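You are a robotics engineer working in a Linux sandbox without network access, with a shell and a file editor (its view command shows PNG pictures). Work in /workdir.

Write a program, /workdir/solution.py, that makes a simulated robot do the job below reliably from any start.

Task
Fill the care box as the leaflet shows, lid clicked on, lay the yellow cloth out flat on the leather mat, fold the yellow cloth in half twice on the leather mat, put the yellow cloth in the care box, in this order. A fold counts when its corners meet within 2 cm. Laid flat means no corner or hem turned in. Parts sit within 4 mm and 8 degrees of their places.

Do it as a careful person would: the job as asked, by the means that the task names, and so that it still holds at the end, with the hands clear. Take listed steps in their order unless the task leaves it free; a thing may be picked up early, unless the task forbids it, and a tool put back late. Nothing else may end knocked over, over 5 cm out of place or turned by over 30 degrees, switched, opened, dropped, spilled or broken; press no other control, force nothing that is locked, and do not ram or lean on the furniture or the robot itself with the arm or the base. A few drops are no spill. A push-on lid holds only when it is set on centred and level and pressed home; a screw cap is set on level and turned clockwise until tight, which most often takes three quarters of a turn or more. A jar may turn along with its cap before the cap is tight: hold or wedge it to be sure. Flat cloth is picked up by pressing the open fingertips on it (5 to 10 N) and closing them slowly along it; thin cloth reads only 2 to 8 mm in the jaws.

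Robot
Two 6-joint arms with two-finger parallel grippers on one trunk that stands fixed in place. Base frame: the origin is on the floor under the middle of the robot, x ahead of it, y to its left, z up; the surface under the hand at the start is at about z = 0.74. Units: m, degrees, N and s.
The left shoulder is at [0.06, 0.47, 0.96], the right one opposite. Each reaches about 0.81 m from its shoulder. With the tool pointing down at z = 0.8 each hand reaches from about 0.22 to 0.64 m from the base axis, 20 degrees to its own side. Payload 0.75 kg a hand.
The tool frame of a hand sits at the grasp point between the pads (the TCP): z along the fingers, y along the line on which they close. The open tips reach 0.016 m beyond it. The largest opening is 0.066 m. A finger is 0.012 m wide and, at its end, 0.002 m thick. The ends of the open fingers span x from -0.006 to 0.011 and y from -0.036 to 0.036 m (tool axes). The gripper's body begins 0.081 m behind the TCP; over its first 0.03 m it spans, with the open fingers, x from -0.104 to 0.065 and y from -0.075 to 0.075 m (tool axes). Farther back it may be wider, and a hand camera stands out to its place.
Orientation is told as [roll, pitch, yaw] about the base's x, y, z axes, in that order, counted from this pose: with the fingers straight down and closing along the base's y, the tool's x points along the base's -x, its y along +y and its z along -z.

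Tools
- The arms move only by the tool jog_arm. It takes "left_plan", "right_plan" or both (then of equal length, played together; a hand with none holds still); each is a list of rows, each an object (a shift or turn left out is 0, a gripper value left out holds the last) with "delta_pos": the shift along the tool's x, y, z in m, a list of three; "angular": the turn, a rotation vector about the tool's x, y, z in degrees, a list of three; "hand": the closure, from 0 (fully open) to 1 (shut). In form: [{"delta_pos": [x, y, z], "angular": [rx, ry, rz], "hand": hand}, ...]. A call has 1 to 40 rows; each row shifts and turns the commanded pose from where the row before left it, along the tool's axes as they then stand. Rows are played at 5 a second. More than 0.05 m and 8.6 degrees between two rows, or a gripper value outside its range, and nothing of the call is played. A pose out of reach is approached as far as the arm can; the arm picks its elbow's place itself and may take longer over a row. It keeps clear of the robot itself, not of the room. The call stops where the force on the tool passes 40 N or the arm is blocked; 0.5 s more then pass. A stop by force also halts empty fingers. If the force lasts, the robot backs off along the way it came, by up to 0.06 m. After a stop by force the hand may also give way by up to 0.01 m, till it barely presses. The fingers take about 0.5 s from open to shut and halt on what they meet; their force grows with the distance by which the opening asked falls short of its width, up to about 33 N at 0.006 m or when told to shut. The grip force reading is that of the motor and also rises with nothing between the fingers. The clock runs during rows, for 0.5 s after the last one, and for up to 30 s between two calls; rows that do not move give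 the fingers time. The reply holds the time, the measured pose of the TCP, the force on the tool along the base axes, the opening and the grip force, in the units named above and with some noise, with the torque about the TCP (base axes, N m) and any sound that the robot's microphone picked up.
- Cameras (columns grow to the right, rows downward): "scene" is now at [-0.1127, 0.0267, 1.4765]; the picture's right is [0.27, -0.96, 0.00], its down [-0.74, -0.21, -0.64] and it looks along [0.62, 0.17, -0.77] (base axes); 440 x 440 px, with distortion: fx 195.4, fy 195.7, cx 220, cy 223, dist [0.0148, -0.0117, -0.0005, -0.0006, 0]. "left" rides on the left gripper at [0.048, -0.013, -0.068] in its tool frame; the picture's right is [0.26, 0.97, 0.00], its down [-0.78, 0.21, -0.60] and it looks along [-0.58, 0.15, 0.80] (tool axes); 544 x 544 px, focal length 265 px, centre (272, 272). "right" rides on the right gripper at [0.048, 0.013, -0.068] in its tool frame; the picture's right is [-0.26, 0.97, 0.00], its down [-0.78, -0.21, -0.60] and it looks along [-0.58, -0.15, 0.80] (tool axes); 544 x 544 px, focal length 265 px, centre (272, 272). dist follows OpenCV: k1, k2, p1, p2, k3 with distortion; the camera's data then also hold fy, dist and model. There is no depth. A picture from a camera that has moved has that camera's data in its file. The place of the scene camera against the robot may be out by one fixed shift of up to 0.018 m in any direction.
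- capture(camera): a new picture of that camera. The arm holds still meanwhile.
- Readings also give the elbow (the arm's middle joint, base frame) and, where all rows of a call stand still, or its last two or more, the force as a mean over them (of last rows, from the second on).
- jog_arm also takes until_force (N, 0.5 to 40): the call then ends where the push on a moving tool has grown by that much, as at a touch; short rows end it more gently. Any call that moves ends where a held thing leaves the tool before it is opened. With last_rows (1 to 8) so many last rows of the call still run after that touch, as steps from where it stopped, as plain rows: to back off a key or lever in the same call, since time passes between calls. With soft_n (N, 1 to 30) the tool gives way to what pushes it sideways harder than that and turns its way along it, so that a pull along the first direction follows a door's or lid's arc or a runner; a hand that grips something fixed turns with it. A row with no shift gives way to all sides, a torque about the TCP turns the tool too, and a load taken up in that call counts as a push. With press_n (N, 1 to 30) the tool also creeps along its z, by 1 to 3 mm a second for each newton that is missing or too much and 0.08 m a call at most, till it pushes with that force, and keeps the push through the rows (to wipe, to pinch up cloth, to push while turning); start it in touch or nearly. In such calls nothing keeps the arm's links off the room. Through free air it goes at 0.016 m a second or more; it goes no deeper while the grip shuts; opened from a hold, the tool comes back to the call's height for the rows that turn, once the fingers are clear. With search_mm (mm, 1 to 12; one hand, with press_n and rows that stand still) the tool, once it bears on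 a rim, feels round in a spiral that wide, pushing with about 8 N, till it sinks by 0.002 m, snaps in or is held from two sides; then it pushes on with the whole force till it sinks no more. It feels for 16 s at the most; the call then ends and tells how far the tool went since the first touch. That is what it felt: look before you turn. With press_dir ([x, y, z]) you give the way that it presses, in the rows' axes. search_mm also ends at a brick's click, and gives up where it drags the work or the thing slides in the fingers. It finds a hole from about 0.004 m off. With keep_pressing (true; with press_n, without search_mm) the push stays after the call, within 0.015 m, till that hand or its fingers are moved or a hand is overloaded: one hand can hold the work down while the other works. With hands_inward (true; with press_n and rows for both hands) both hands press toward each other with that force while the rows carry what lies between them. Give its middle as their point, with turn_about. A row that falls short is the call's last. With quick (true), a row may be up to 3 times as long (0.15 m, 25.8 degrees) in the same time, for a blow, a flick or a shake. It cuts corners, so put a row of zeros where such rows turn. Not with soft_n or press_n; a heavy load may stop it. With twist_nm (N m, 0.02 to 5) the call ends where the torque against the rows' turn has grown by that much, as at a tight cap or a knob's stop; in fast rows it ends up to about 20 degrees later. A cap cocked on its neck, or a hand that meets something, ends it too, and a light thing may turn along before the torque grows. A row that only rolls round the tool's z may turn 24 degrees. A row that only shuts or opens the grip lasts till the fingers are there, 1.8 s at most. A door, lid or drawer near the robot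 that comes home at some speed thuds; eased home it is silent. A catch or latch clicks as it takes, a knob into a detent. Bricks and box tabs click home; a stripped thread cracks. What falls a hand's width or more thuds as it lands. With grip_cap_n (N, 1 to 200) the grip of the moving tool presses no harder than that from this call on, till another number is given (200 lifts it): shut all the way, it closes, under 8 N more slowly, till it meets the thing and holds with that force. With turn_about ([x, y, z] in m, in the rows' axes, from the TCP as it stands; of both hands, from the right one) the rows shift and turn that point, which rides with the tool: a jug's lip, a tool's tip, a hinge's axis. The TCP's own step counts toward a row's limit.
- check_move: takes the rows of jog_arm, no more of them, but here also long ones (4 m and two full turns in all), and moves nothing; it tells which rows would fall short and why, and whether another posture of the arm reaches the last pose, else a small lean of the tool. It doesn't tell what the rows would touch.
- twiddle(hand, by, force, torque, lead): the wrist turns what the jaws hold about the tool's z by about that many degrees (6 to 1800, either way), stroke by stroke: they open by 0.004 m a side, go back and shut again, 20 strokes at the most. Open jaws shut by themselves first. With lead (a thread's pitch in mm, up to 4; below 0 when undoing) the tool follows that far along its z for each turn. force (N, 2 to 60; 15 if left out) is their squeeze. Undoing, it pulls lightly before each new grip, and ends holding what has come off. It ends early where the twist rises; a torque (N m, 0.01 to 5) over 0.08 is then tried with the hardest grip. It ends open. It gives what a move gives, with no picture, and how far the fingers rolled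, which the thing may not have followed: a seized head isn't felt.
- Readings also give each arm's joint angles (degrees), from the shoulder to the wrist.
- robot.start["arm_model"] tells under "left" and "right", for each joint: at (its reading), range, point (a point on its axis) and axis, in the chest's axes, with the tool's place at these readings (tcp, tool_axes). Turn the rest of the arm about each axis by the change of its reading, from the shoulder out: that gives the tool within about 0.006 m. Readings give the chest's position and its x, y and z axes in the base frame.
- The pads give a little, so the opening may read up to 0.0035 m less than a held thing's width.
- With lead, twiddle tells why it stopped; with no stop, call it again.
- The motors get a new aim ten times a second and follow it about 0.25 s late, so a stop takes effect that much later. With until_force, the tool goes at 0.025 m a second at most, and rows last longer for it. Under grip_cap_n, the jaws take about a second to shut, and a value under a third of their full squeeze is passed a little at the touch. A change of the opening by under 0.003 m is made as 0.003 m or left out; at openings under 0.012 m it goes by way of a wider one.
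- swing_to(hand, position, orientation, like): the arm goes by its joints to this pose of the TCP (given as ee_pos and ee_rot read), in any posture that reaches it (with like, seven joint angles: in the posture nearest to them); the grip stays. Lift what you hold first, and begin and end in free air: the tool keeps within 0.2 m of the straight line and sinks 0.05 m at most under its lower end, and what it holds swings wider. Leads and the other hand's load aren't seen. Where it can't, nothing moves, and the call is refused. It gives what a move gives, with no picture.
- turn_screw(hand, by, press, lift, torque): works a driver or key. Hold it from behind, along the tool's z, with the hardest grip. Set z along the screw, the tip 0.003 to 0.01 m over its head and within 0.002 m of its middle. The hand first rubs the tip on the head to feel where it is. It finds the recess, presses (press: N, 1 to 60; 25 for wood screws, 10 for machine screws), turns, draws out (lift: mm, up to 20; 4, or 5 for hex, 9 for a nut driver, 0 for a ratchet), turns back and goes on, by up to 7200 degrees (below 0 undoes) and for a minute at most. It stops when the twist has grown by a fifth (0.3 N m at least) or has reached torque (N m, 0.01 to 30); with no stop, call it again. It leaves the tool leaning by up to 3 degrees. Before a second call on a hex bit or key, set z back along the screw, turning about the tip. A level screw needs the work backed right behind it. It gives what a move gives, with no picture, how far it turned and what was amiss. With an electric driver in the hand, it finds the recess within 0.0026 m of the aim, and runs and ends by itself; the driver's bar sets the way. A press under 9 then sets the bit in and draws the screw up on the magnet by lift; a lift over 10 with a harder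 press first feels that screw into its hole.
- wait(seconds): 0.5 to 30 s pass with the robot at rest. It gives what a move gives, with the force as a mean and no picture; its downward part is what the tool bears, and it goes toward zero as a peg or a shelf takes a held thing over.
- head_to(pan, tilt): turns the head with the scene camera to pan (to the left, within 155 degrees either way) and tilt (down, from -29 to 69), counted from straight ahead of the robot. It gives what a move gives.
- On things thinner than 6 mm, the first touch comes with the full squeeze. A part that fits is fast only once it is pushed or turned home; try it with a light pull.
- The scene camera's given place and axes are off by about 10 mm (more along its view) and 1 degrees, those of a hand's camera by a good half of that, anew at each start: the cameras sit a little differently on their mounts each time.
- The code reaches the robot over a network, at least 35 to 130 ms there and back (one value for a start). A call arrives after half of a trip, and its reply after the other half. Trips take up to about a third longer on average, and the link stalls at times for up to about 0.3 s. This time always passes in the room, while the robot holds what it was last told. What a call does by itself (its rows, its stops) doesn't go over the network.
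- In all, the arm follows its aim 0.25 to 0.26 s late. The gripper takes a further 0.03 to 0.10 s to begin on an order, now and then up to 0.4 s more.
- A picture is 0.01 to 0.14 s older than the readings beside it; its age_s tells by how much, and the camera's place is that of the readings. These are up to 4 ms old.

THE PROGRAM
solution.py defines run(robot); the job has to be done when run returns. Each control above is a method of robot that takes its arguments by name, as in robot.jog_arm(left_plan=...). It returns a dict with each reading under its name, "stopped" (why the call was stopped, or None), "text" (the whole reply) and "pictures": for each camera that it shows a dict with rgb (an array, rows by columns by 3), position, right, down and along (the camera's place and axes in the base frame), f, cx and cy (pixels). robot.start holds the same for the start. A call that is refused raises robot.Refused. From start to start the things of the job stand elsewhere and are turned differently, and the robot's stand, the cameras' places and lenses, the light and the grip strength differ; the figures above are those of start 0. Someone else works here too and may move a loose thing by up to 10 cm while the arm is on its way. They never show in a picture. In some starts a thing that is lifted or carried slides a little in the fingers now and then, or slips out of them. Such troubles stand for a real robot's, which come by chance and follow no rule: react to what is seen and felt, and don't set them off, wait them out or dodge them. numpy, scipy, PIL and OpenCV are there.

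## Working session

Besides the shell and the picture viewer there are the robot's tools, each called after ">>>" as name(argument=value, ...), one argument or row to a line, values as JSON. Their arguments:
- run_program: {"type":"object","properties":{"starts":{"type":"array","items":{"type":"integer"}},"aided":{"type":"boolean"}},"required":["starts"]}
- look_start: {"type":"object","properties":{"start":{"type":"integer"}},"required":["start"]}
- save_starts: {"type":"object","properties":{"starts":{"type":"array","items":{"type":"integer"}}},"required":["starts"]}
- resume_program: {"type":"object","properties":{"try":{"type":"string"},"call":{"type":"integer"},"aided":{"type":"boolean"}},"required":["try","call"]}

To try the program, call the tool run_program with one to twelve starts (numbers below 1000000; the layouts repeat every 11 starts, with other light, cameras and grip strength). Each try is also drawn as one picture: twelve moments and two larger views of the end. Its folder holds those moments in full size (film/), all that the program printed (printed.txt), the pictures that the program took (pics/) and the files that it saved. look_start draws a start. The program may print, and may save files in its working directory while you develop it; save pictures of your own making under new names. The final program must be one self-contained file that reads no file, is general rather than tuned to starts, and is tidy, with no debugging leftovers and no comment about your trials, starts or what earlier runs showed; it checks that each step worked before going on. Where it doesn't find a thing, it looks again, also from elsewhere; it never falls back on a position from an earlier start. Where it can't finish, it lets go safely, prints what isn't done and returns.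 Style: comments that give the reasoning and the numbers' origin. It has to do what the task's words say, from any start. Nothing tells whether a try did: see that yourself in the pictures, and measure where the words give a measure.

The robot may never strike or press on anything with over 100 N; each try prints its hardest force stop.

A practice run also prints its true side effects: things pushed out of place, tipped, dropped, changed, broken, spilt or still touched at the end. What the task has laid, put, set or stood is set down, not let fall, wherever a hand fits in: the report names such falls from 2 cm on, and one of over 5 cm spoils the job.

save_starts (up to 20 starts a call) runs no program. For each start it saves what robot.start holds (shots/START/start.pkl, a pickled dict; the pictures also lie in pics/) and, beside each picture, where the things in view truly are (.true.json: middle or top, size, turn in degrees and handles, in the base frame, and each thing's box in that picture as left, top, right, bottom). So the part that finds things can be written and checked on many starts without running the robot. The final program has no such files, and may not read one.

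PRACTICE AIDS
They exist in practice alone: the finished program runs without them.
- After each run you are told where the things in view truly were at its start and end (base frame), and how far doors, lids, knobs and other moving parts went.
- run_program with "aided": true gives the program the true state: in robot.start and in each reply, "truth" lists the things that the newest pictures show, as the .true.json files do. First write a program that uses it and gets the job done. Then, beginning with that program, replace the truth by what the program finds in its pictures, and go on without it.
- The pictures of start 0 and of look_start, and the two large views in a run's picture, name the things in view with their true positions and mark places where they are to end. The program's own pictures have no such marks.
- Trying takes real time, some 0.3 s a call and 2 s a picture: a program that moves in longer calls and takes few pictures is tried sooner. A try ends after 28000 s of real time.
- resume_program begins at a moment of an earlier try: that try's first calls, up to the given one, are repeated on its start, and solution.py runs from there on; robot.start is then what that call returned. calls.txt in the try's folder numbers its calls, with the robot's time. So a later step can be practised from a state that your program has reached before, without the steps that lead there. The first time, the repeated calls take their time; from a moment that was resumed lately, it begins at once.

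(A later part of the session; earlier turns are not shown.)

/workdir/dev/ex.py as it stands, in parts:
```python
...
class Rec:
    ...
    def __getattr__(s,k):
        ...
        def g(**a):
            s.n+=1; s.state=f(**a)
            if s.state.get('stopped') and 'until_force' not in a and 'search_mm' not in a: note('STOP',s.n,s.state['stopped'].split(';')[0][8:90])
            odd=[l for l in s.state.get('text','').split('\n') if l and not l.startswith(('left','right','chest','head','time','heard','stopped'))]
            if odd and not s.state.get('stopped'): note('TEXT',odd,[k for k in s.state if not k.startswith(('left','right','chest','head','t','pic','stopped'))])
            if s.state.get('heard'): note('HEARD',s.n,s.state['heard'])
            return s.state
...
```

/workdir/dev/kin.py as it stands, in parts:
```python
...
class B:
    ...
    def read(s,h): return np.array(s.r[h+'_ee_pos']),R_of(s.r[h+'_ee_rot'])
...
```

```bash
cd /workdir; cat src/a_geometry.py src/b_motion.py
```

```text
import copy
import itertools

import cv2
import numpy as np
from scipy import ndimage
from scipy.optimize import least_squares
from scipy.spatial.transform import Rotation

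# ----------------------------------------------------------------------------
# Geometry helpers.  Lengths are metres, angles degrees unless a name says rad.
# ----------------------------------------------------------------------------
UP = np.array([0.0, 0.0, 1.0])
FINGERS_DOWN = np.diag([-1.0, 1.0, -1.0])      # tool axes at roll, pitch, yaw = 0
HANDS = ("left", "right")
TIP = 0.016                                    # fingertips beyond the TCP
PAD = np.array([0.004, 0.0, TIP])              # the middle between the fingertips, in tool axes
MAX_OPEN = 0.066


class Trouble(Exception):
    """A step cannot be finished."""


class Miss(Exception):
    """One attempt at a step went wrong; the step is begun again."""


def rot(vec_rad):
    """Rotation matrix of a rotation vector."""
    x, y, z = vec_rad
    angle = np.sqrt(x * x + y * y + z * z)
    if angle < 1e-12:
        return np.eye(3)
    k = np.array([[0, -z, y], [z, 0, -x], [-y, x, 0]]) / angle
    return np.eye(3) + np.sin(angle) * k + (1 - np.cos(angle)) * k @ k


def rot_vec(matrix):
    return Rotation.from_matrix(matrix).as_rotvec()


def about_z(deg):
    c, s = np.cos(np.radians(deg)), np.sin(np.radians(deg))
    return np.array([[c, -s, 0], [s, c, 0], [0, 0, 1.0]])


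def about_y(deg):
    c, s = np.cos(np.radians(deg)), np.sin(np.radians(deg))
    return np.array([[c, 0, s], [0, 1.0, 0], [-s, 0, c]])


def heading(deg):
    """Level unit vector."""
    return about_z(deg)[:, 0]


def bearing(vec):
    return np.degrees(np.arctan2(vec[1], vec[0]))


def wrap(deg, period=360.0):
    return (deg + period / 2) % period - period / 2


def norm(vec):
    return float(np.linalg.norm(vec))


def unit(vec):
    return np.asarray(vec, float) / max(norm(vec), 1e-12)


def at_height(point, z):
    return np.array([point[0], point[1], z])


def attitude(yaw, tilt=0.0, toward=0.0):
    """Tool axes: turned by yaw, then leant so that the fingers point `toward`."""
    return about_z(toward) @ about_y(-tilt) @ about_z(yaw - toward) @ FINGERS_DOWN


def attitude_parts(axes):
    """The inverse of attitude()."""
    tilt = np.degrees(np.arccos(np.clip(-axes[2, 2], -1, 1)))
    toward = bearing(axes[:, 2])
    upright = about_z(toward) @ about_y(tilt) @ about_z(-toward) @ axes
    return bearing(-upright[:, 0]), tilt, toward


def at_tips(point, axes):
    """The pose that has its fingertips at a point."""
    return np.asarray(point, float) - axes @ PAD, axes


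def raised(pose, by):
    return pose[0] + by * UP, pose[1]


# ----------------------------------------------------------------------------
# Arms
# ----------------------------------------------------------------------------
CLEAR_Z = 0.86       # the TCP, and a part that it holds, pass over all that lies about
PARKED = {"left": np.array([0.33, 0.47, 1.08]), "right": np.array([0.33, -0.42, 1.08])}


class Arm:
    """Closed-form model of one arm, and its true pose against the read one.

    The link sizes are those of robot.start["arm_model"].  The true joint angles
    differ from the read ones by an offset each, and the fingers sit a little off
    the TCP; `offsets` holds these nine numbers, which are fitted to pictures.
    """

    UPPER, UPPER_SKEW = np.hypot(0.06, 0.3), np.degrees(np.arctan2(0.06, 0.3))
    FORE, HAND = 0.3, 0.2
    REACH = 0.588        # shoulder to wrist; straight is 0.606, where the arm is limp

    def __init__(self, side, start):
        self.side = side
        self.sign = -1.0 if side == "left" else 1.0      # the arms mirror each other
        self.shoulder = np.add(start["arm_model"][side]["point"][1], start["chest position"]).round(3)
        self.offsets = np.zeros(9)

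    def forward(self, q):
        base = about_z(self.sign * q[0])
        fore = base @ about_y(q[1] + q[2])
        axes = fore @ about_z(self.sign * q[3]) @ about_y(q[4]) @ about_z(self.sign * q[5])
        elbow = self.shoulder + self.UPPER * (base @ about_y(q[1] + self.UPPER_SKEW))[:, 2]
        return elbow + self.FORE * fore[:, 2] + self.HAND * axes[:, 2], axes

    def stretch(self, pos, axes):
        """Distance from the shoulder to the wrist."""
        return norm(pos - self.HAND * axes[:, 2] - self.shoulder)

    def inverse(self, pos, axes):
        """Joint angles with the elbow up and the forearm rolled by less than a quarter turn."""
        wrist = pos - self.HAND * axes[:, 2] - self.shoulder
        a, b = self.UPPER, self.FORE
        bend = np.arccos(np.clip((wrist @ wrist - a * a - b * b) / (2 * a * b), -1, 1))
        upper = np.degrees(np.arctan2(np.hypot(wrist[0], wrist[1]), wrist[2])
                           - np.arctan2(b * np.sin(bend), a + b * np.cos(bend)))
        bend = np.degrees(bend)
        m = (about_z(bearing(wrist)) @ about_y(upper + bend)).T @ axes
        roll = wrap(bearing(m[:, 2]), 180)
        m = about_z(-roll) @ m
        return np.array([self.sign * bearing(wrist), upper - self.UPPER_SKEW, bend + self.UPPER_SKEW,
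                         self.sign * roll, bearing([m[2, 2], m[0, 2]]), self.sign * bearing([m[1, 1], m[1, 0]])])

    def shifted(self, pos, axes, by):
        """The pose after each joint has turned `by` further."""
        q = self.inverse(pos, axes)
        (p0, a0), (p1, a1) = self.forward(q), self.forward(q + by)
        return pos + p1 - p0, a1 @ a0.T @ axes

    def true_pose(self, pos, axes):
        pos, axes = self.shifted(pos, axes, self.offsets[:6])
        return pos + axes @ self.offsets[6:], axes

    def read_pose(self, pos, axes):
        return self.shifted(pos - axes @ self.offsets[6:], axes, -self.offsets[:6])

    def outward(self, pos):
        """Bearing of a place from the shoulder."""
        return bearing(np.asarray(pos)[:2] - self.shoulder[:2])

    def reaches(self, pos, axes):
        """Within reach, with some degrees to spare.  The wrist may be straight only in the arm's plane."""
        q = self.inverse(pos, axes)
        return (0.2 < self.stretch(pos, axes) <= self.REACH and q[1] < 69 and q[4] < 120 and abs(q[5]) < 168
                and abs(q[3]) < (70 if q[4] > 15 else 3))

    def leaning(self, tip, yaw, level=False, least=0.0, reach=REACH):
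        """The most upright tool axes that bring the fingertips to `tip`.

        With `level` the hand leans about its closing line only, so that both
        fingertips are equally high.
        """
        toward = self.outward(tip)
        if level:
            toward = yaw if abs(wrap(yaw - toward)) <= 90 else yaw + 180
        for tilt in np.arange(least, 70, 1.0):
            axes = attitude(yaw, tilt, toward)
            pos = tip - TIP * axes[:, 2]
            if self.stretch(pos, axes) <= reach and self.inverse(pos, axes)[1] < 67:
                break
        return axes


class Body:
    """Moves the hands between true poses.

    jog_arm takes steps from the commanded pose, so that pose is tracked here.
    Each joint's command leads the way it goes by its friction (`lead`, -1 to 1),
    and carries a `trim` for what the readings show to be left over.
    """

    def __init__(self, robot):
        self.robot = robot
        self.state, self.heard = robot.start, ""
        self.arms = {h: Arm(h, robot.start) for h in HANDS}
        self.command, self.aim, self.trim, self.lead, self.angles, self.pressed_at = {}, {}, {}, {}, {}, {}
        for hand in HANDS:
            self.resync(hand)

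    def reading(self, hand):
        turn = Rotation.from_euler("xyz", self.state[hand + "_ee_rot"], degrees=True)
        return np.array(self.state[hand + "_ee_pos"]), turn.as_matrix() @ FINGERS_DOWN

    def pose(self, hand):
        return self.arms[hand].true_pose(*self.reading(hand))

    def fingertips(self, hand):
        pos, axes = self.pose(hand)
        return pos + TIP * axes[:, 2]

    def width(self, hand):
        return self.state[hand + "_width"]

    def resync(self, hand):
        """After a stop the command stands where the tool does."""
        self.command[hand] = self.reading(hand)
        self.aim[hand] = self.pose(hand)
        self.angles[hand] = self.arms[hand].inverse(*self.reading(hand))
        self.trim[hand], self.lead[hand], self.pressed_at[hand] = np.zeros(6), np.zeros(6), np.inf

    def line(self, hand, start, goal, step, turn=7.0, count=None):
        """Poses along a straight line; the roll goes the way the wrist can turn."""
        arm, ends = self.arms[hand], []
        for pos, axes in (start, goal):
            yaw, tilt, toward = attitude_parts(axes)
            out = arm.outward(pos - arm.HAND * axes[:, 2])
            ends.append(np.r_[pos, out + wrap(yaw - out), tilt * heading(toward)[:2]])
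        gap = ends[1] - ends[0]
        count = count or int(np.ceil(max(norm(gap[:3]) / step, norm(gap[3:]) / turn, 1)))
        points = [ends[0] + gap * k / count for k in range(1, count + 1)]
        return [(v[:3], attitude(v[3], norm(v[4:]), bearing(v[4:]))) for v in points]

    def rows(self, hand, poses):
        """jog_arm rows for true poses; advances the tracked command."""
        arm, trim, rows = self.arms[hand], self.trim[hand], []
        for pos, axes in poses:
            self.aim[hand] = (pos, axes)
            pos, axes = arm.read_pose(pos, axes)
            angles = arm.inverse(pos, axes) + trim
            self.lead[hand] = np.clip(self.lead[hand] + wrap(angles - self.angles[hand]) / 0.2, -1, 1)
            self.angles[hand] = angles
            # The shoulder's friction and sag grow with the load, so with the reach.
            out = norm((pos - arm.shoulder)[:2])
            friction = np.array([0.08, 0.1 + 1.1 * out, 0.2, 0.15, 0.15, 0.05])
            sag = np.array([0, max(2.4 * out - 0.55, 0), 0, 0, 0, 0])
            pos, axes = arm.shifted(pos, axes, trim + self.lead[hand] * friction - sag)
            beyond = arm.stretch(pos, axes) - 0.600      # a command out of reach would be lost
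            if beyond > 0:
                pos = pos - beyond * unit(pos - arm.HAND * axes[:, 2] - arm.shoulder)
            last_pos, last_axes = self.command[hand]
            shift, turn = last_axes.T @ (pos - last_pos), rot_vec(last_axes.T @ axes)
            shift *= min(1.0, 0.049 / max(norm(shift), 1e-9))         # a row's limits
            turn *= min(1.0, np.radians(8.4) / max(norm(turn), 1e-9))
            self.command[hand] = (last_pos + last_axes @ shift, last_axes @ rot(turn))
            rows.append({"delta_pos": shift.tolist(), "angular": np.degrees(turn).tolist()})
        return rows

    def play(self, plans, **options):
        """Plays rows for one or both hands.  Returns why it was stopped, if it was."""
        count = max(len(rows) for rows in plans.values())
        for first in range(0, count, 40):
            size = min(40, count - first)
            call = {h + "_plan": (rows[first:first + size] + [{}] * size)[:size] for h, rows in plans.items()}
            self.state = self.robot.jog_arm(**call, **options)
            self.heard += self.state.get("heard") or ""
            if self.state["stopped"]:
                break
        for hand in plans:
            height = self.pose(hand)[0][2]
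            sunk = (height - self.aim[hand][0][2]) * UP
            if self.state["stopped"] or norm(self.command[hand][0] - self.reading(hand)[0] + sunk) > 0.04:
                self.resync(hand)
            elif "press_n" in options or height > self.pressed_at[hand] + 0.005:
                # A press moves the command down by itself; how far past the contact shows once the hand has risen.
                self.command[hand] = self.command[hand][0] + sunk, self.command[hand][1]
                self.pressed_at[hand] = np.inf
                if "press_n" in options:
                    self.aim[hand], self.pressed_at[hand] = raised(self.aim[hand], sunk[2]), height
                    self.angles[hand] = self.arms[hand].inverse(*self.arms[hand].read_pose(*self.aim[hand])) + self.trim[hand]
        return self.state["stopped"]

    def move(self, hand, *way, step=0.04, opening=None, **options):
        """Moves one hand through (position, axes) way points."""
        poses = []
        for pos, axes in way:
            start = poses[-1] if poses else self.aim[hand]
            poses += self.line(hand, start, (np.asarray(pos, float), axes), step)
        rows = self.rows(hand, poses)
        if opening is not None:
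            rows[0]["hand"] = 1 - opening / MAX_OPEN
        return self.play({hand: rows}, **options)

    def shift(self, hand, by, **options):
        pos, axes = self.aim[hand]
        return self.move(hand, (pos + by, axes), **options)

    def move_both(self, *way, step=0.03, **options):
        """Moves both hands in step through {hand: (position, axes)} way points."""
        poses, last = {h: [] for h in HANDS}, dict(self.aim)
        for goal in way:
            goal = {h: (np.asarray(goal[h][0], float), goal[h][1]) for h in HANDS}
            count = max(len(self.line(h, last[h], goal[h], step)) for h in HANDS)
            for hand in HANDS:
                poses[hand] += self.line(hand, last[hand], goal[hand], step, count=count)
            last = goal
        return self.play({h: self.rows(h, poses[h]) for h in HANDS}, **options)

    def settle(self, *hands, within=0.0015, tries=4):
        """Trims the command until the hands are read at their aims."""
        for _ in range(tries):
            plans = {}
            for hand in hands:
                arm, (pos, axes), (now, now_axes) = self.arms[hand], self.aim[hand], self.pose(hand)
                if norm(pos - now) > within or norm(rot_vec(axes @ now_axes.T)) > 7 * within:
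                    miss = wrap(arm.inverse(pos, axes) - arm.inverse(now, now_axes))
                    self.trim[hand] = np.clip(self.trim[hand] + 0.8 * miss, -4, 4)
                    plans[hand] = self.rows(hand, [self.aim[hand]])
            if not plans:
                return
            self.play(plans)

    def set_opening(self, hands, opening, rows=1, **options):
        plans = {}
        for hand in hands:
            widths = np.linspace(self.width(hand), opening, rows + 1)[1:]
            plans[hand] = [{"hand": float(np.clip(1 - w / MAX_OPEN, 0, 1))} for w in widths]
        return self.play(plans, **options)

    def shut(self, hand, force):
        """Closes the fingers and returns the width of what they meet."""
        self.play({hand: [{"hand": 1.0}]}, grip_cap_n=force)
        self.play({hand: [{}]})
        return self.width(hand)

    def press(self, hand, force, rows, **options):
        """Plays rows while the hand presses straight down."""
        down = self.reading(hand)[1].T @ -UP
        return self.play({hand: rows}, press_n=force, press_dir=down.tolist(), **options)

    def lower(self, hand, pose, above=0.004, within=0.001):
        """Comes down to a pose, squaring up the hand a little above it."""
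        stopped = self.move(hand, raised(pose, above), step=0.02)
        self.settle(hand, within=within)
        return stopped or self.move(hand, pose, step=0.006)

    def back_off(self, *hands):
        """Lets go without flinging anything, and rises clear."""
        for hand in hands:
            self.set_opening([hand], min(self.width(hand) + 0.014, MAX_OPEN))
            if self.aim[hand][0][2] < CLEAR_Z - 0.01:
                self.move(hand, (at_height(self.aim[hand][0], CLEAR_Z), self.aim[hand][1]), step=0.02)
        self.set_opening(hands, MAX_OPEN, grip_cap_n=200)

    def travel(self, hand, pos, axes, **options):
        """Goes to a pose by way of a height that clears everything on the table."""
        (now, now_axes), way = self.aim[hand], []
        if norm((pos - now)[:2]) > 0.03 or norm(rot_vec(now_axes.T @ axes)) > 0.3:
            if now[2] < CLEAR_Z - 0.01:
                way.append((at_height(now, CLEAR_Z), now_axes))
            if pos[2] < CLEAR_Z - 0.01:
                way.append((at_height(pos, CLEAR_Z), axes))
        return self.move(hand, *way, (pos, axes), **options)

    def park(self, *hands):
        """Takes the hands out of the scene camera's view of the table."""
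        plans = {}
        for hand in hands or HANDS:
            (now, now_axes), goal = self.aim[hand], (PARKED[hand], attitude(0))
            if norm(now - goal[0]) > 0.03:
                above = (at_height(now, max(now[2], CLEAR_Z + 0.04)), now_axes)
                plans[hand] = self.rows(hand, self.line(hand, self.aim[hand], above, 0.04)
                                        + self.line(hand, above, goal, 0.045))
        if plans:
            self.play(plans)
```

```bash
cd /workdir; cat src/f_eyes.py src/g_cloth_vision.py; cat dev/cn.sh dev/tv.py dev/lg.py
```

```text
class Eyes:
    """Takes pictures and finds the things of the job in them."""

    def __init__(self, body):
        self.body = body
        pictures = body.robot.start["pictures"]
        self.cameras = {h: Camera(pictures[h], body.arms[h], body.reading(h)) for h in HANDS}
        self.cameras["scene"] = Camera(pictures["scene"])
        self.mat = self.box = None

    def shoot(self, name):
        if name in HANDS:                       # the hand creeps on a little after a move
            self.body.play({name: [{}] * 2})
        return View(self.body.robot.capture(camera=name)["pictures"][name], self.cameras[name])

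    def overview(self):
        self.body.park()
        return self.shoot("scene")

    def viewpoint(self, hand, target, distance, yaw, tilt=0.0, floor=0.1):
        """A pose from which the hand camera sees `target` above the fingers, or None."""
        arm = self.body.arms[hand]
        sight = unit([-0.27, -0.07 * arm.sign, 0.96])        # towards the picture's upper middle
        for tilt in np.arange(tilt, 56, 3.0):
            axes = attitude(yaw, tilt, arm.outward(target))
            pos = target - axes @ (distance * sight + self.cameras[hand].in_tool()[0])
            pos[2] = max(pos[2], TABLE_Z + floor)
            if arm.reaches(pos, axes) and pos[0] < 0.6:      # the leaflets stand beyond x = 0.72
                return pos, axes
        return None

    def look(self, hand, target, distance, yaw=None, **limits):
        yaw = self.body.arms[hand].outward(target) if yaw is None else yaw
        pose = self.viewpoint(hand, np.asarray(target, float), distance, yaw, **limits)
        if pose is None:
            return None
        self.body.travel(hand, *pose)
        return self.shoot(hand)

    def survey(self):
        """Calibrates both arms and all cameras on the mat and the box."""
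        body = self.body
        body.park()
        body.set_opening(HANDS, MAX_OPEN)
        for pan, tilt in ((12, 53), (16, 50), (8, 56), (20, 55)):
            body.state = body.robot.head_to(pan=pan, tilt=tilt)
            scene = self.shoot("scene")
            learn_grey([scene])
            mat, box = rough_mat(scene), rough_box(scene)
            if mat is None or box is None:
                continue
            views = {"scene": [scene]}
            for hand, target in (("left", (mat[:3] + box[:3]) / 2), ("right", mat[:3] - [0, 0.08, 0])):
                out = body.arms[hand].outward(target)
                # Each joint has to take well-spread angles for its offset to show.
                found = [self.look(hand, target, distance, out + turn, tilt=lean) for turn, lean, distance in (
                    (-140, 25, 0.3), (-85, -12, 0.22), (-45, 30, 0.3), (0, -12, 0.3), (10, 30, 0.24),
                    (60, 0, 0.2), (95, 30, 0.32), (140, 0, 0.24))]
                views[hand] = [view for view in found if view]
                learn_grey(views[hand])
                body.park()
            again = self.shoot("scene")
            moved = [now is None or norm(now[:2] - then[:2]) > 0.01 or abs(wrap(now[3] - then[3])) > 4
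                     for now, then in ((rough_mat(again), mat), (rough_box(again), box))]
            if any(moved):
                continue
            self.mat, self.box, share = calibrate(self.cameras, views, mat, box)
            for hand in HANDS:
                body.resync(hand)
            if min(share.values()) > 0.7:
                return
        raise Trouble("the mat and the box were not found")

    def fit_box(self, view, box, least=15):
        """The box in a hand's picture, within some millimetres of `box`, or None if too little of it agrees."""
        box = prior = np.array([*box[:2], self.mat[2] + BOX_HEIGHT - 0.0015, box[3], 0, 0])
        for reach in (12, 6, 3):
            edges = box_edges(view, box, reach)
            box = solve(box, prior, 3 * np.array([0.004, 0.004, 0.001, 1, 0.2, 0.2]),
                        [(range(6), lambda values: edges.misses(view, values))], 0.2 * reach)
        fits = abs(edges.misses(view, box)) < 1.2
        return box if fits.sum() > least and fits.mean() > 0.6 else None

    def find_box(self):
        """Finds the box in the scene picture and measures it with the left hand's camera."""
        for turn in (0, -60, 60):
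            box = rough_box(self.overview())
            if box is not None:
                view = self.look("left", box[:3], 0.3, self.body.arms["left"].outward(box) + turn)
                box = self.fit_box(view, BOX.align(view, box, 0.016, 3)[1], least=60) if view else None
            if box is not None:
                self.box = box
                return box
        raise Trouble("the box was not found")

    def ground(self, point):
        """The height of what a thing stands on at this place."""
        def within(thing, middle, size):
            return (abs(((np.array(point[:2]) - thing[:2]) @ about_z(thing[3])[:2, :2]) - middle) < size / 2).all()
        if within(self.box, 0, BOX_SIZE):
            return self.box[2] - (BOX_HEIGHT - BOX_FLOOR) * within(self.box, TRAY, TRAY_SIZE)
        return self.mat[2] - MAT_THICK * (not within(self.mat, 0, MAT_SIZE))

    def wide_views(self):
        views = []
        for hand, target, yaws in (("right", [0.55, -0.12], (0, 70)), ("left", [0.55, 0.12], (-20,)),
                                   ("left", [0.45, 0.45], (0,))):
            views += [self.look(hand, at_height(target, TABLE_Z), 0.33, yaw) for yaw in yaws]
            self.body.park()
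        return [view for view in views if view]

    def candidates(self, part, views, count=3):
        """The likeliest places of a part, on the table or on the box, best first."""
        area, found = Area((0.26, -0.42), (0.74, 0.68), 0.0015), []
        for z in (self.mat[2] + part.height, self.box[2] + part.height):
            weights = [cv2.erode(view.shows(area, z), np.ones((31, 31))) for view in views]
            score = sum(w * part.match(view, area, z) for w, view in zip(weights, views)) / (sum(weights) + 0.3)
            for cell in np.argwhere((score == ndimage.maximum_filter(score, 41)) & (score > 0.1)):
                place = area.place(*cell)
                if abs(self.ground(place) + part.height - z) < 0.01:
                    found.append((score[tuple(cell)], np.array([*place, self.ground(place) + part.height, 0, 0, 0])))
        places = [place for _, place in sorted(found, key=lambda f: -f[0])[:count]]
        if part.length:                         # the way it points, from the spread of its colour
            for place in places:
                near = Area.around(place, 0.08, 0.002)
                mask = sum(view.flatten(view.mask("brush"), near, place[2] - 0.008) for view in views)
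                spread = np.cov(near.points(0)[..., :2].reshape(-1, 2).T, aweights=mask.ravel() ** 2 + 1e-9)
                place[3] = bearing(np.linalg.eigh(spread)[1][:, 1])
        return places

    def identify(self, part, view, near):
        """The part's form (a brush may have fallen) and place in a close picture, or None."""
        area, best = Area.around(near, 0.11, 0.0015), (0.0, None)
        score = part.match(view, area, near[2]) * (np.linalg.norm(area.points(near[2]) - near[:3], axis=2) < 0.05)
        spot = area.place(*np.unravel_index(score.argmax(), score.shape))
        forms = ((BRUSH, 180), (FALLEN_BRUSH, 360)) if part.length else ((part, 1),)
        ground, lifts = self.ground(spot), [0]
        if sample(view.mask("cloth"), view.project(circle(spot, 0.045, ground, 24)[0])).mean() > 0.4:
            lifts += [0.008, 0.016, 0.024]      # it may lie on the cloth,
        if ground > self.mat[2] + 0.01:
            lifts += [-0.009, -0.017, 0.011]    # in a recess, or on the tin
        for lift in lifts:
            for form, turn in forms:
                place, share = form.measure(view, at_height(spot, ground + form.height + lift), 0.035, range(0, turn, 4))
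                share *= form.looks_right(view, place)
                if share > best[0] + 0.1 * (lift != 0):
                    best = share, (form, place)
            if best[0] > 0.7:
                break
        self.best=best[0]
        return best[1] if best[0] > (0.7 if part is TIN else 0.45) else None
# ----------------------------------------------------------------------------
# Seeing the cloth
# ----------------------------------------------------------------------------
CLOTH_SIDE = 0.298
CORNER_WAYS = np.array([[-1, -1, 0], [1, -1, 0], [1, 1, 0], [-1, 1, 0]])     # near right, far right, far left, near left


class Corner:
    """A corner of the cloth: its tip and the directions of its two hems, anticlockwise."""

    def __init__(self, tip, hems, lengths):
        self.tip, self.hems, self.lengths = tip, hems, lengths
        self.inward = unit(hems[0] + hems[1])


def outlines(mask, area):
    """The outlines of a mask's patches, anticlockwise, a point to the millimetre."""
    found = []
    for contour in cv2.findContours(np.uint8(mask > 0.5), cv2.RETR_EXTERNAL, cv2.CHAIN_APPROX_NONE)[0]:
        if cv2.contourArea(contour) * area.cell ** 2 > 0.03 ** 2:
            cols, rows = contour[::-1, 0].T
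            points = ndimage.gaussian_filter1d(area.place(rows, cols), 1.0, axis=0, mode="wrap")
            run = np.r_[0, np.cumsum(np.linalg.norm(np.diff(points, axis=0), axis=1))]
            along = np.arange(0, run[-1], 0.001)
            points = np.stack([np.interp(along, run, points[:, i]) for i in (0, 1)], 1)
            found.append(points if cv2.contourArea(np.float32(points), oriented=True) > 0 else points[::-1])
    return found


def cross(a, b):
    return a[..., 0] * b[..., 1] - a[..., 1] * b[..., 0]


def seen_corners(view, area, z):
    """Sharp, roughly square corners with straight sides in the cloth's outline."""
    corners = []
    hidden = view.flatten(view.mask("dark") * (1 - view.mask("cloth")) - 1, area, z) > -0.5
    hidden = cv2.dilate(cv2.morphologyEx(np.uint8(hidden), cv2.MORPH_OPEN, np.ones((7, 7))), np.ones((7, 7)))
    for points in outlines(view.flatten(view.mask("cloth"), area, z), area):
        seen = area.look_up(hidden, points) == 0
        ahead, behind = np.roll(points, -14, 0) - points, np.roll(points, 14, 0) - points
        angle = np.degrees(np.arctan2(cross(ahead, behind), (ahead * behind).sum(1))) % 360
        for i in np.flatnonzero((angle == ndimage.minimum_filter1d(angle, 21, mode="wrap")) & (angle < 125)):
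            if not seen[np.arange(i - 16, i + 17) % len(points)].all():
                continue
            lines, lengths = [], []
            for way in (1, -1):
                side = points[(i + way * np.arange(3, 150)) % len(points)]
                middle = side[:20].mean(0)
                along = np.linalg.svd(side[:20] - middle)[2][0]
                along *= np.sign(along @ (middle - points[i]))
                astray = abs(cross(along, side - middle)) > 0.001 + 0.00012 * np.arange(len(side))
                lengths.append(0.003 + 0.001 * np.argmax(np.r_[astray, True]))
                lines.append((middle, along))
            (p, a), (q, b) = lines
            if min(lengths) > 0.018 and 55 < np.degrees(np.arctan2(cross(a, b), a @ b)) < 120:
                tip = p + a * cross(q - p, b) / cross(a, b)
                if norm(tip - points[i]) < 0.004:
                    corners.append(Corner(at_height(tip, z), [at_height(a, 0), at_height(b, 0)], lengths))
    return corners


class Sheet:
    """The cloth's outline from above, taken as a quadrilateral."""

    def __init__(self, views, area, z):
        weights = [cv2.erode(view.shows(area, z), np.ones((9, 9))) for view in views]
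        mask = sum(w * view.flatten(view.mask("cloth"), area, z) for w, view in zip(weights, views))
        patches = outlines(cv2.GaussianBlur(mask / (sum(weights) + 1e-6), (0, 0), 1.0), area)
        if not patches:
            raise Miss("the cloth is not to be seen")
        flat = np.float32(max(patches, key=len))
        self.outline = np.c_[flat, np.full(len(flat), z)]
        moments = cv2.moments(flat * 1000)
        self.share = moments["m00"] / (1000 * CLOTH_SIDE) ** 2          # of the whole cloth's area
        self.centre = np.array([moments["m10"] / moments["m00"] / 1000, moments["m01"] / moments["m00"] / 1000, z])
        self.yaw = wrap(cv2.minAreaRect(flat * 1000)[2], 90)
        self.ahead, self.left = heading(self.yaw), heading(self.yaw + 90)
        self.corners = self.outline[(self.outline @ about_z(self.yaw) @ CORNER_WAYS.T).argmax(0)]
        self.sides = np.linalg.norm(np.roll(self.corners, -1, 0) - self.corners, axis=1)
        self.diagonals = np.linalg.norm(self.corners[:2] - self.corners[2:], axis=1)

    def square(self):
        """Where the cloth would lie if it were flat, and how far it falls short about each corner.

        Returns x, y, z and yaw of the whole square that is flush with most of the outline.
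        """
        half, best = CLOTH_SIDE / 2, (-np.inf, None)
        for yaw in self.yaw + steps(12, 0.5):
            local = self.outline[::3] @ about_z(yaw)
            for x, y in itertools.product(*([local[:, i].min() + half, local[:, i].max() - half] for i in (0, 1))):
                inside = half - abs(local[:, :2] - [x, y]).max(1)
                score = np.exp(-(inside / 0.003) ** 2).sum() - (inside < -0.004).sum()
                if score > best[0]:
                    best = score, np.r_[about_z(yaw) @ [x, y, self.centre[2]], yaw]
        rim = rectangle((0, 0), np.full(2, CLOTH_SIDE + 0.008), 0, 0.01)[0].clip(-half, half)
        gaps = np.linalg.norm(placed(best[1], rim)[:, None] - self.outline[::2], axis=2).min(1)
        return best[1], np.array([gaps[(rim[:, :2] * way[:2] >= 0).all(1)].max() for way in CORNER_WAYS])

    def edge(self, point, outward):
        """Where the line through a point leaves the outline, in the direction `outward`."""
        near = self.outline[abs(cross(outward, self.outline - point)) < 0.006]
        beyond = (near - point) @ outward
        if not len(near):
            raise Miss("the cloth is out of shape")
        return at_height(point, self.centre[2]) + outward * np.median(beyond[beyond > beyond.max() - 0.01])
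#!/bin/bash
# cloth notes: cn.sh RUN [pattern]
for f in /workdir/runs/$1*/notes.txt; do echo "== $f" | sed 's/.workdir.runs.//'; (grep -q 'KIT DONE' $f && sed -n '/KIT DONE/,$p' $f || cat $f) | grep -v '^  File\|^    [a-z~^]\|^ *[~^]*$\| seen \|Traceback' | grep -E "${2:-.}" | cut -c1-${3:-170}; done
"""top views: tv.py RUN[,RUN] 'indices or tag-substring' [cols] [x0 y0 x1 y1 cell]"""
import sys; sys.path.insert(0,'/workdir/dev')
from lib import *
a=sys.argv; box=[float(v) for v in a[4:9]] if len(a)>4 else [0.22,-0.02,0.66,0.42,0.0013]
ims=[];lab=[]
for r in a[1].split(','):
    r=glob.glob(f'/workdir/runs/{r}*')[0].split('/')[-1]; d,V=views(r); start=int(r.split('start')[1]); dy=0.05*(start%11==8)
    for h in HANDS:
        pass
    idx=eval(a[2]) if a[2][0] in '[r' and a[2][-1] in '])' else [i for i,p in enumerate(d['pics']) if any(t in p['tag'] for t in a[2].split('|')) and p['cam']!='scene' and not(i+1<len(d['pics']) and d['pics'][i+1]['tag']==p['tag'] and d['pics'][i+1]['n']-p['n']<=3)]
    for i in idx:
        if not -len(d['pics'])<=i<len(d['pics']): continue
        v=V(i); A=Area((box[0],box[1]+dy),(box[2],box[3]+dy),box[4]); im=np.clip(v.flatten(v.rgb,A,d['cal']['mat'][2]+0.001),0,255).astype(np.uint8)[::-1,::-1,::-1].copy()
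        t=[o for o in d['pics'][i]['truth'] or [] if o['name']=='yellow cloth']
        if t:
            m=d['cal']['mat']
            for k,c in enumerate(t[0]['own_corners']):
                p=placed(m,np.array(c)-[0.455,0.195+dy,0.742]); q=np.array(A.shape)-1-(p[:2]-A.low)/A.cell
                cv2.circle(im,(int(q[1]),int(q[0])),2,(255,0,0),-1); cv2.putText(im,'ABCD'[k],(int(q[1])+3,int(q[0])-3),0,0.4,(255,0,0),1)
        ims.append(im); lab.append(f"{r[:3]}_{start} {i} n{d['pics'][i]['n']}")
mont(ims,'/workdir/dev/m.png',cols=int(a[3]) if len(a)>3 else 5,size=ims[0].shape[1::-1],labels=lab); print(len(ims))
import sys; sys.path.insert(0,'/workdir/dev')
from lib import *
d,V=views(sys.argv[1]); a,b=int(sys.argv[2]),int(sys.argv[3]); arms,_=setup(d)
for h in HANDS: arms[h].offsets=d['cal']['off'][h]
for l in d['log']:
    if a<=l['n']<=b:
        p,A=arms[l['h']].true_pose(*l['read']); c=(l['cmd'][0]-l['read'][0])*1000
        print(l['n'],l['h'][0],(p*1000).round(1),np.round(attitude_parts(A),1),'cmd-read',c.round(1),l['rows'],{k:v for k,v in l['o'].items() if k!='press_dir'} or '',(l['stop'] or '')[:30])
```

```bash
cd /workdir; cat src/h_kit.py
```

```text
# ----------------------------------------------------------------------------
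# Filling the box
# ----------------------------------------------------------------------------
# The lowest spots of a leaning hand, in tool axes: its camera, its body's edge, its fingers' backs.
HAND_SPOTS = np.array([[0.07, y, -0.055] for y in (-0.025, 0, 0.025)]
                      + [[0.065, y, -0.081] for y in steps(0.075, 0.03)]
                      + [[0.004, side * (0.036 + 0.4 * s), TIP - s] for side in (1, -1) for s in (0, 0.02, 0.04)])
HAND_BODY = np.array([[x, y, -0.081] for x in (-0.104, 0.065) for y in (-0.075, 0.075)])
BENCH_BEYOND_MAT = 0.475     # a higher bench stands left of the table, 0.49 from the mat's middle
CLUTTER_TOP = 0.057      # above the table: the heap of cloth and the candle arm


def grip_pose(part, place, axes):
    """The pose in which the fingers cross the part's middle, their lower corners clear of the table."""
    tilt = np.radians(attitude_parts(axes)[1])
    hold = min(part.hold, part.height - 0.001 - 0.005 * np.sin(tilt))
    return at_tips(place[:3] - hold * UP + unit(at_height(axes[:, 2], 0)) * hold / 2 * np.tan(tilt), axes)


class Clutter:
    """Where tall things stand, by a scene picture."""

    def __init__(self, view):
        self.view, self.area = view, TABLE_AREA
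        tall = view.mask("dark") + view.mask("brush") + view.mask("cloth")
        self.tall = np.float32(view.flatten(tall, self.area, TABLE_Z + 0.02) > 0.5)
        self.tall[:int(0.04 / self.area.cell)] = 0           # the dark floor before the table

    def lift_over(self, points, part, place):
        """How far the points have to rise to clear all but the part itself."""
        local = (points - place[:3]) @ about_z(place[3])
        own = np.hypot(np.maximum(abs(local[:, 0]) - (part.length or 0) / 2, 0), local[:, 1]) < part.width / 2 + 0.025
        under = (self.area.look_up(self.tall, points) > 0.3) & ~own
        return np.max(TABLE_Z + CLUTTER_TOP - points[under, 2], initial=0.0)


class Kit:
    """Clears the mat of the box, and puts the tin, its lid and the brush into it."""

    def __init__(self, body, eyes):
        self.body, self.eyes = body, eyes
        self.clutter = self.stand = None
        self.last_seen = {}

    # -- the box ---------------------------------------------------------------
    def place_box(self):
        """Slides the box to the mat's left side, recesses away from the robot, all in the left arm's reach."""
        body, eyes = self.body, self.eyes
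        goal = np.array([0.45, eyes.mat[1] + MAT_SIZE[1] / 2 + BOX_SIZE[0] / 2 + 0.017, 0, -90])
        for _ in range(6):
            box = eyes.find_box()
            gap = np.r_[goal[:2] - box[:2], 0, wrap(goal[3] - box[3])]
            if norm(gap[:2]) < 0.015 and abs(gap[3]) < 5:
                return
            way = self.box_drag(box, gap)
            body.travel("left", *raised(way[0], 0.035), opening=0.03)
            body.settle("left")
            if not body.lower("left", way[0], above=0.015) and 0.003 < body.shut("left", 200) < 0.009:
                body.move("left", *(raised(pose, 0.002) for pose in way[1:]), step=0.015)
                body.settle("left")
            body.back_off("left")
        raise Trouble("the box could not be moved off the mat")

    def box_drag(self, box, gap):
        """Poses of a hand that holds one of the tray's walls, for as much of the way as it reaches."""
        arm, bench = self.body.arms["left"], self.eyes.mat[1] + BENCH_BEYOND_MAT
        walls = [([side * 0.105, 0], 90) for side in (1, -1)] + [([0, -0.142], 0)]
        beyond = max(placed(box, BOX_EDGES[0])[:, 1].max() + 0.003 - bench, 0)
        for share in (1.0, 0.5, 0.25):
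            ways = []
            for (wall, across), flip, bow in itertools.product(walls, (0, 180), (0, 0.04, 0.08)):
                way, left_most = [], []
                for t in np.linspace(0, share, 13):
                    # It turns before it is quite there, and if need be on a bow away from the side bench.
                    now = box[:4] + gap * [t, t * t if gap[1] > 0 else t, 0, min(1.25 * t, 1)]
                    now[1] -= bow * np.sin(np.pi * t)
                    pos, axes = at_tips(placed(now, [*wall, -0.012]), attitude(now[3] + across + flip))
                    way.append((pos, axes))
                    left_most += [*(pos + HAND_BODY @ axes.T)[:, 1], placed(now, BOX_EDGES[0])[:, 1].max() - beyond]
                rolls = np.array([arm.inverse(*pose)[5] for pose in way])
                if all(arm.reaches(*pose) for pose in way) and abs(np.diff(rolls)).max() < 90 and max(left_most) < bench:
                    ways.append((abs(rolls).max() + 100 * (across == 0) + 2000 * bow, way))
            if ways:
                return min(ways, key=lambda way: way[0])[1]
        raise Trouble("the box is out of reach")

    # -- taking a part ---------------------------------------------------------
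    def look_round(self):
        """Notes the clutter, and a free spot on the mat where both hands can reach."""
        view = self.eyes.overview()
        self.clutter = Clutter(view)
        edge, z = self.eyes.mat[1] - MAT_SIZE[1] / 2, self.eyes.mat[2]
        spots = [np.array([x, edge + y, z]) for x, y in ((0.41, 0.055), (0.34, 0.09), (0.41, 0.12), (0.34, 0.16))]
        free = [sample(view.mask("mat"), view.project(np.r_[circle(spot, 0.04, z, 12)[0], circle(spot, 0.02, z, 6)[0]]))
                .mean() > 0.85 for spot in spots]
        self.stand = spots[np.argmax(free)]
        return view

    def stand_pose(self, hand, part, tilt):
        out = self.body.arms[hand].outward(self.stand)
        return grip_pose(part, self.stand + part.height * UP, attitude(out, tilt, out))

    def best_grip(self, part, place):
        """The left hand upright if it reaches.  Else a hand leans, about its closing line only."""
        options, arm = [], self.body.arms["left"]
        yaws = place[3] + np.array([0, 180]) if part.length else arm.outward(place) + steps(60, 20)
        for yaw in yaws:
            pose = grip_pose(part, place, attitude(yaw))
            if arm.reaches(*pose) and arm.reaches(*raised(pose, 0.05)):
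                # A fallen brush is taken with its bristles to the hand's left, as stand_up() needs.
                wrong = part is FALLEN_BRUSH and yaw != place[3]
                options.append((0.05 * abs(wrap(yaw - arm.outward(place))) + 30 * wrong - 60, "left", pose))
        for (hand, arm), off in itertools.product(self.body.arms.items(), range(-60, 61, 5)):
            toward = arm.outward(place) + off
            skew = abs(wrap(toward - place[3], 180)) if part.length else 0     # the fingers turn it as they shut
            for tilt in range(2, part.steepest + 1 if skew <= 50 else 0):
                pose = grip_pose(part, place, attitude(toward, tilt, toward))
                if arm.reaches(*pose) and arm.reaches(*self.stand_pose(hand, part, tilt)):
                    options.append((tilt + 0.1 * abs(off) + 0.35 * skew, hand, pose))
                    break
        if not options:
            raise Miss(f"the {part.name} is out of reach")
        return min(options, key=lambda o: o[0] + 1500 * self.clutter.lift_over(
            o[2][0] + HAND_SPOTS @ o[2][1].T, part, place))[1:]

    def hover(self, part, place):
        """Looks at the part from right above its grip.  Returns its form and place, the hand and its pose."""
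        body, form, hand = self.body, part, None
        for _ in range(4):
            before, (hand, pose) = hand, self.best_grip(form, place)
            if before not in (None, hand):
                body.park(before)
            body.travel(hand, *raised(pose, form.hold + 0.04), opening=MAX_OPEN)
            found = self.eyes.identify(part, self.eyes.shoot(hand), place)
            if found is None:
                break
            form, place = found
            new_hand, new_pose = self.best_grip(form, place)
            if new_hand == hand and norm(new_pose[0] - pose[0]) < 0.015 and norm(rot_vec(new_pose[1] @ pose[1].T)) < 0.4:
                return form, place, hand, new_pose
        body.park()
        return None

    def find(self, part):
        """Tries where the part was last seen, then the scene picture, then the hand cameras' wider views."""
        def places():
            if part.name in self.last_seen:
                yield self.last_seen.pop(part.name)
            yield from self.eyes.candidates(part, [self.look_round()], 2)
            yield from self.eyes.candidates(part, self.eyes.wide_views() + [self.look_round()], 4)
        for place in places():
            try:
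                found = self.hover(part, place)
            except Miss:
                continue
            if found:
                return found
        raise Miss(f"the {part.name} was not found within reach")

    def holds(self, hand, part):
        # The pads give, so the opening reads up to 0.0035 less than the width.
        return -0.0035 < self.body.width(hand) - part.width < 0.001 and self.body.state[hand + "_finger_force"] > 8

    def take(self, hand, part, pose):
        body = self.body
        body.move(hand, raised(pose, part.hold + 0.012), step=0.02)
        body.settle(hand)
        if body.lower(hand, pose):
            raise Miss(f"the fingers came down on the {part.name}")
        body.settle(hand, within=0.001, tries=2)
        body.shut(hand, 20 if part is LID else 200)
        if not self.holds(hand, part):
            raise Miss(f"the {part.name} was not gripped")

    def carry(self, hand, part, *way, step=0.025):
        if self.body.move(hand, *way, step=step) or not self.holds(hand, part):
            raise Miss(f"the {part.name} slipped")

    def set_down(self, hand, part, pose, yaw):
        body = self.body
        self.carry(hand, part, raised(pose, 0.005), step=0.015)
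        body.settle(hand, within=0.002)
        body.move(hand, raised(pose, -0.001))
        body.back_off(hand)
        self.last_seen[part.name] = np.array([*(self.stand + part.height * UP), yaw, 0, 0])
        if hand == "right":
            body.park(hand)

    def bring_near(self, hand, part, place):
        """Carries a part to the free spot, no higher than the things on the way ask for."""
        start = self.body.aim[hand]
        goal = self.stand_pose(hand, part, attitude_parts(start[1])[1])
        arm, routes = self.body.arms[hand], []
        rim = circle((0, 0), max(part.width, part.length or 0) / 2 + 0.005, 0, 12)[0]
        for bow in (0, 0.04, -0.04, 0.08):
            middle = (start[0] + goal[0]) / 2
            out = arm.outward(middle)           # from here on the hand leans in the arm's plane
            middle = middle + bow * heading(out), attitude(out, attitude_parts(start[1])[1], out)
            poses = self.body.line(hand, start, middle, 0.02) + self.body.line(hand, middle, goal, 0.02)
            spots = [np.r_[pos + HAND_SPOTS @ axes.T, at_height(pos, TABLE_Z) + rim] for pos, axes in poses]
            lift = max(self.clutter.lift_over(np.concatenate(spots), part, place), 0.011,
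                       max(self.eyes.ground(pos) for pos, _ in poses) - TABLE_Z + 0.009)
            if bow == 0 or arm.reaches(*middle):
                routes.append((lift + 0.05 * abs(bow), [raised(pose, lift) for pose in (start, middle, goal)]))
        self.carry(hand, part, *min(routes, key=lambda route: route[0])[1])
        self.set_down(hand, part, goal, attitude_parts(goal[1])[0])

    def stand_up(self, place, pose):
        """Rights a fallen brush: each hand rolls 45 degrees, and the right one takes its back from the left."""
        body, yaw = self.body, attitude_parts(pose[1])[0]
        if abs(wrap(yaw - place[3])) > 90:      # the wrist cannot turn to it yet
            self.take("left", FALLEN_BRUSH, pose)
            return self.bring_near("left", FALLEN_BRUSH, place)
        self.take("left", FALLEN_BRUSH, (pose[0] + 0.025 * heading(yaw), pose[1]))
        top, rolled = self.stand + 0.05 * UP, attitude(0, 45, -90)
        lying = rolled @ FINGERS_DOWN           # the fallen brush's axes, as held
        held = at_tips(top + lying @ [0.025, 0, -FALLEN_BRUSH.hold], rolled)
        self.carry("left", FALLEN_BRUSH, raised(body.aim["left"], 0.03), raised(held, 0.01), held)
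        body.settle("left")
        back = top + lying @ [-0.025, -FALLEN_BRUSH.width / 2, -FALLEN_BRUSH.height / 2]
        standing, leant = attitude(0, 45, 90) @ FINGERS_DOWN, attitude(0, 25, 0)
        meet = at_tips(back + standing @ [0, 0, -BRUSH.hold], standing @ leant)
        away = meet[0] + 0.05 * standing[:, 2], meet[1]
        body.travel("right", *away, opening=0.05)
        body.settle("right")
        body.move("right", meet, step=0.012)
        body.settle("right")
        body.shut("right", 200)
        if not self.holds("right", BRUSH):
            body.set_opening(["right"], 0.05)
            body.move("right", away, step=0.015)
            body.park("right")
            self.set_down("left", FALLEN_BRUSH, grip_pose(FALLEN_BRUSH, self.stand + [0.025, 0, 0.024], attitude(0)), 0)
            raise Miss("the brush was not handed over")
        body.set_opening(["left"], 0.055)
        body.shift("left", 0.06 * lying[:, 2], step=0.015)
        body.park("left")
        out = body.arms["right"].outward(self.stand)
        goal = grip_pose(BRUSH, self.stand + BRUSH.height * UP - 0.025 * heading(out), attitude(out, 25, out))
        self.carry("right", BRUSH, raised(goal, 0.02))
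        return self.set_down("right", BRUSH, goal, out)

    def fetch(self, part):
        """Ends with the part upright in the left hand."""
        for _ in range(5):
            form, place, hand, pose = self.find(part)
            upright = attitude_parts(pose[1])[1] < 1
            if upright and form is FALLEN_BRUSH:
                self.stand_up(place, pose)
                continue
            if upright and part.length:         # a little off its middle, both ends are in the picture
                pose = pose[0] + 0.006 * pose[1][:, 0], pose[1]
            self.take(hand, form, pose)
            if upright:
                return
            self.bring_near(hand, form, place)
        raise Miss(f"the {part.name} could not be brought within reach")

    # -- putting a part in -----------------------------------------------------
    def seat(self, part):
        """Where the middle of the part's top belongs.  The lid's top is 0.002 thick."""
        height = TIN.height + 0.002 if part is LID else part.height
        return placed(self.eyes.box, [*(SLOT if part.length else POCKET), height - BOX_HEIGHT + BOX_FLOOR + 0.001])

    def line_up(self, part, yaw):
        """Sees the held part and the box in one picture.  Returns the pose that seats it, or None."""
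        body, eyes = self.body, self.eyes
        view = eyes.shoot("left")
        box = eyes.fit_box(view, eyes.box)
        held, share = part.measure_held(view, [0.002 if part.length else -0.004, 0, part.hold - TIP, 0, 0, 0])
        note("   held", (1000 * held[:3]).round(1), held[3:].round(), round(share, 2), box is None or ((box - eyes.box)[:4] * [1e3, 1e3, 1e3, 1]).round(1))
        if share < 0.45 or abs(held[5]) > 12 or (box is None and not part.length):
            return None
        if not part.length:                     # the brush hides its slot, but has room to spare in it
            eyes.box = box
        axes = attitude(yaw) @ FINGERS_DOWN @ frame(held)[1].T @ FINGERS_DOWN
        pose = self.seat(part) - axes @ FINGERS_DOWN @ held[:3], axes
        return pose if pose[0][2] - TIP > box[2] + 0.0005 else None       # slid up so far, the fingers would bear

    def lower_in(self, part, seated, depth):
        """Lowers a part that is lined up.  Returns whether it went down.

        The tin and the lid have under a millimetre of play.  Tipped, they dip one
        edge past the rim while still 0.004 off; drawn against the rim they centre
        themselves, and are then set level.
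        """
        body, side = self.body, unit(at_height(seated[1][:, 1], 0))      # `side` points to the bench
        low_edge = self.seat(part) + (depth - part.height) * UP - part.width / 2 * side
        start = raised(seated, depth)

        def tipped(angle, aside, sunk):
            turn = rot(np.radians(angle) * np.cross(side, UP))
            return low_edge + turn @ (start[0] - low_edge) + aside * side - sunk * UP, turn @ start[1]

        angle, aside = (0, 0) if part.length else (7, 0.004 if part is TIN else -0.004)
        body.move("left", tipped(angle, aside, -0.003), step=0.004)
        body.settle("left", within=0.001)
        body.move("left", tipped(angle, aside, 0.005), tipped(angle, -0.7 * aside, 0.005),
                  tipped(angle / 2, -0.5 * aside, 0.006), tipped(0, -0.4 * aside, 0.007), tipped(0, 0, 0.009), step=0.002)
        note("   hook", ((body.pose("left")[0] - body.aim["left"][0]) * 1000).round(1))
        if body.pose("left")[0][2] > start[0][2] - 0.004:
            return False
        body.move("left", raised(seated, -0.003), step=0.003)
        note("   down", ((body.pose("left")[0] - seated[0]) * 1000).round(1))
        return body.pose("left")[0][2] < seated[0][2] + 0.0045

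    def put_in(self, part):
        body, eyes = self.body, self.eyes
        self.fetch(part)
        start, depth = body.aim["left"], 0.009 if part is LID else BOX_HEIGHT - BOX_FLOOR
        yaw = eyes.box[3] + (0 if part.length else 90)
        pose = grip_pose(part, self.seat(part), attitude(yaw))
        over = raised(pose, depth + 0.02)
        beside = np.array([over[0][0] - 0.05, eyes.box[1] - BOX_SIZE[0] / 2 - 0.08, over[0][2]]), over[1]
        if start[0][1] < beside[0][1]:          # low over the free mat, where a slip does no harm
            self.carry("left", part, raised(start, 0.011), (at_height(beside[0], start[0][2] + 0.011), over[1]), beside)
        else:
            self.carry("left", part, (at_height(start[0], max(start[0][2], over[0][2])), start[1]))
        body.settle("left", within=0.004)       # the load may hold it down, and it has to clear the box
        self.carry("left", part, over, raised(pose, depth + 0.009))
        for _ in range(3):
            body.settle("left", within=0.002, tries=2)
            pose = self.line_up(part, yaw)
            if pose is None or not self.holds("left", part):
                break
            if self.lower_in(part, pose, depth):
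                body.back_off("left")
                return
            self.carry("left", part, raised(pose, depth + 0.009), step=0.008)
        if self.holds("left", part):            # it sits askew in the fingers, or the box is not where it was
            goal = self.stand_pose("left", part, 0)
            self.carry("left", part, raised(body.aim["left"], 0.025))
            self.carry("left", part, (at_height(goal[0], body.aim["left"][0][2]), goal[1]))
            self.set_down("left", part, goal, attitude_parts(goal[1])[0])
        raise Miss(f"the {part.name} did not go in")

    def is_in(self, part):
        """Looks down on the part's place, from two sides if need be."""
        body, eyes = self.body, self.eyes
        for yaw in (-45, 0):
            if yaw == 0:
                eyes.find_box()
            body.travel("left", *at_tips(self.seat(part) + 0.06 * UP, attitude(eyes.box[3] + 90 + yaw)), opening=MAX_OPEN)
            view = eyes.shoot("left")
            box = eyes.fit_box(view, eyes.box, least=30)
            if box is not None:
                eyes.box = box
                seat = self.seat(part)
                place, share = part.measure(view, seat, 0.01, (box[3],))
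                note("   check", part.name, (1000 * (place[:3] - seat)).round(1), place[3:].round(1), round(share, 2), round(part.looks_right(view, place), 2))
                if share * part.looks_right(view, place) > 0.45 and norm(place[:3] - seat) < 0.0045:
                    return True
        return False

    def press_lid(self):
        """Presses the lid's middle with the shut fingertips."""
        body = self.body
        pose = at_tips(self.seat(LID) - 0.002 * heading(0), attitude(0))     # the hand gives way outwards
        body.travel("left", *raised(pose, 0.025), opening=0.0)
        body.lower("left", raised(pose, 0.004), above=0.006)
        for force in (15, 28):
            if "snap" not in body.heard:
                body.press("left", force, [{}] * 8)
        body.shift("left", 0.06 * UP, step=0.02)
        body.back_off("left")

    def fill(self, part):
        """Puts one part in and checks it; whatever goes wrong, it is looked for and taken afresh."""
        for _ in range(6):
            try:
                self.place_box()
                self.look_round()
                self.body.heard = ""
                self.put_in(part)
                if part is LID and "snap" not in self.body.heard:
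                    self.press_lid()
                if self.is_in(part) and (part is not LID or "snap" in self.body.heard):
                    return
                if "snap" in self.body.heard and part is LID:
                    break                       # taking the lid again would pull the tin out with it
                self.last_seen[part.name] = np.array([*self.seat(part), self.eyes.box[3], 0, 0])
            except Miss as miss:
                print(f"{miss}; trying again")
                self.body.back_off(*HANDS)
        raise Trouble(f"the {part.name} is not in its place")
```

```bash
cd /workdir; python - <<'E'
import re
p='dev/ex.py'; s=open(p).read()
s=s.replace("'time','heard','stopped'))]","'time','heard','stopped','stops so far'))and 'stops so far' not in l]")
open(p,'w').write(s)
p='src/h_kit.py'; s=open(p).read()
s=s.replace("> box[2] + 0.0005 else None","> eyes.box[2] + 0.0005 else None")
open(p,'w').write(s)
p='dev/cn.sh'; s=open(p).read()
s=s.replace("| seen \\|Traceback'","| seen \\|Traceback\\|TEXT'")
open(p,'w').write(s)
E
cat dev/cn.sh; dev/cn.sh 062 'STOP' 130 | head -40
```

```text
#!/bin/bash
# cloth notes: cn.sh RUN [pattern]
for f in /workdir/runs/$1*/notes.txt; do echo "== $f" | sed 's/.workdir.runs.//'; (grep -q 'KIT DONE' $f && sed -n '/KIT DONE/,$p' $f || cat $f) | grep -v '^  File\|^    [a-z~^]\|^ *[~^]*$\| seen \|Traceback\|TEXT' | grep -E "${2:-.}" | cut -c1-${3:-170}; done
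== 062_start0/notes.txt
== 062_start2/notes.txt
396 STOP 396 in row 12 (left hand): the force on the tool passed its limit at 40 N (the reading
463 STOP 463 in row 13 (left hand): the force on the tool passed its limit at 40 N (the reading
== 062_start4/notes.txt
== 062_start5/notes.txt
476 STOP 476 in row 6 (left hand): the force on the tool passed its limit at 40 N (the readings
544 STOP 544 in row 12 (left hand): the force on the tool passed its limit at 40 N (the reading
== 062_start6/notes.txt
417 STOP 417 in row 7 (left hand): the force on the tool passed its limit at 40 N (the readings
480 STOP 480 in row 6 (left hand): the force on the tool passed its limit at 40 N (the readings
545 STOP 545 in row 6 (left hand): the force on the tool passed its limit at 40 N (the readings
== 062_start8/notes.txt
449 STOP 449 in row 7 (left hand): the force on the tool passed its limit at 40 N (the readings
```

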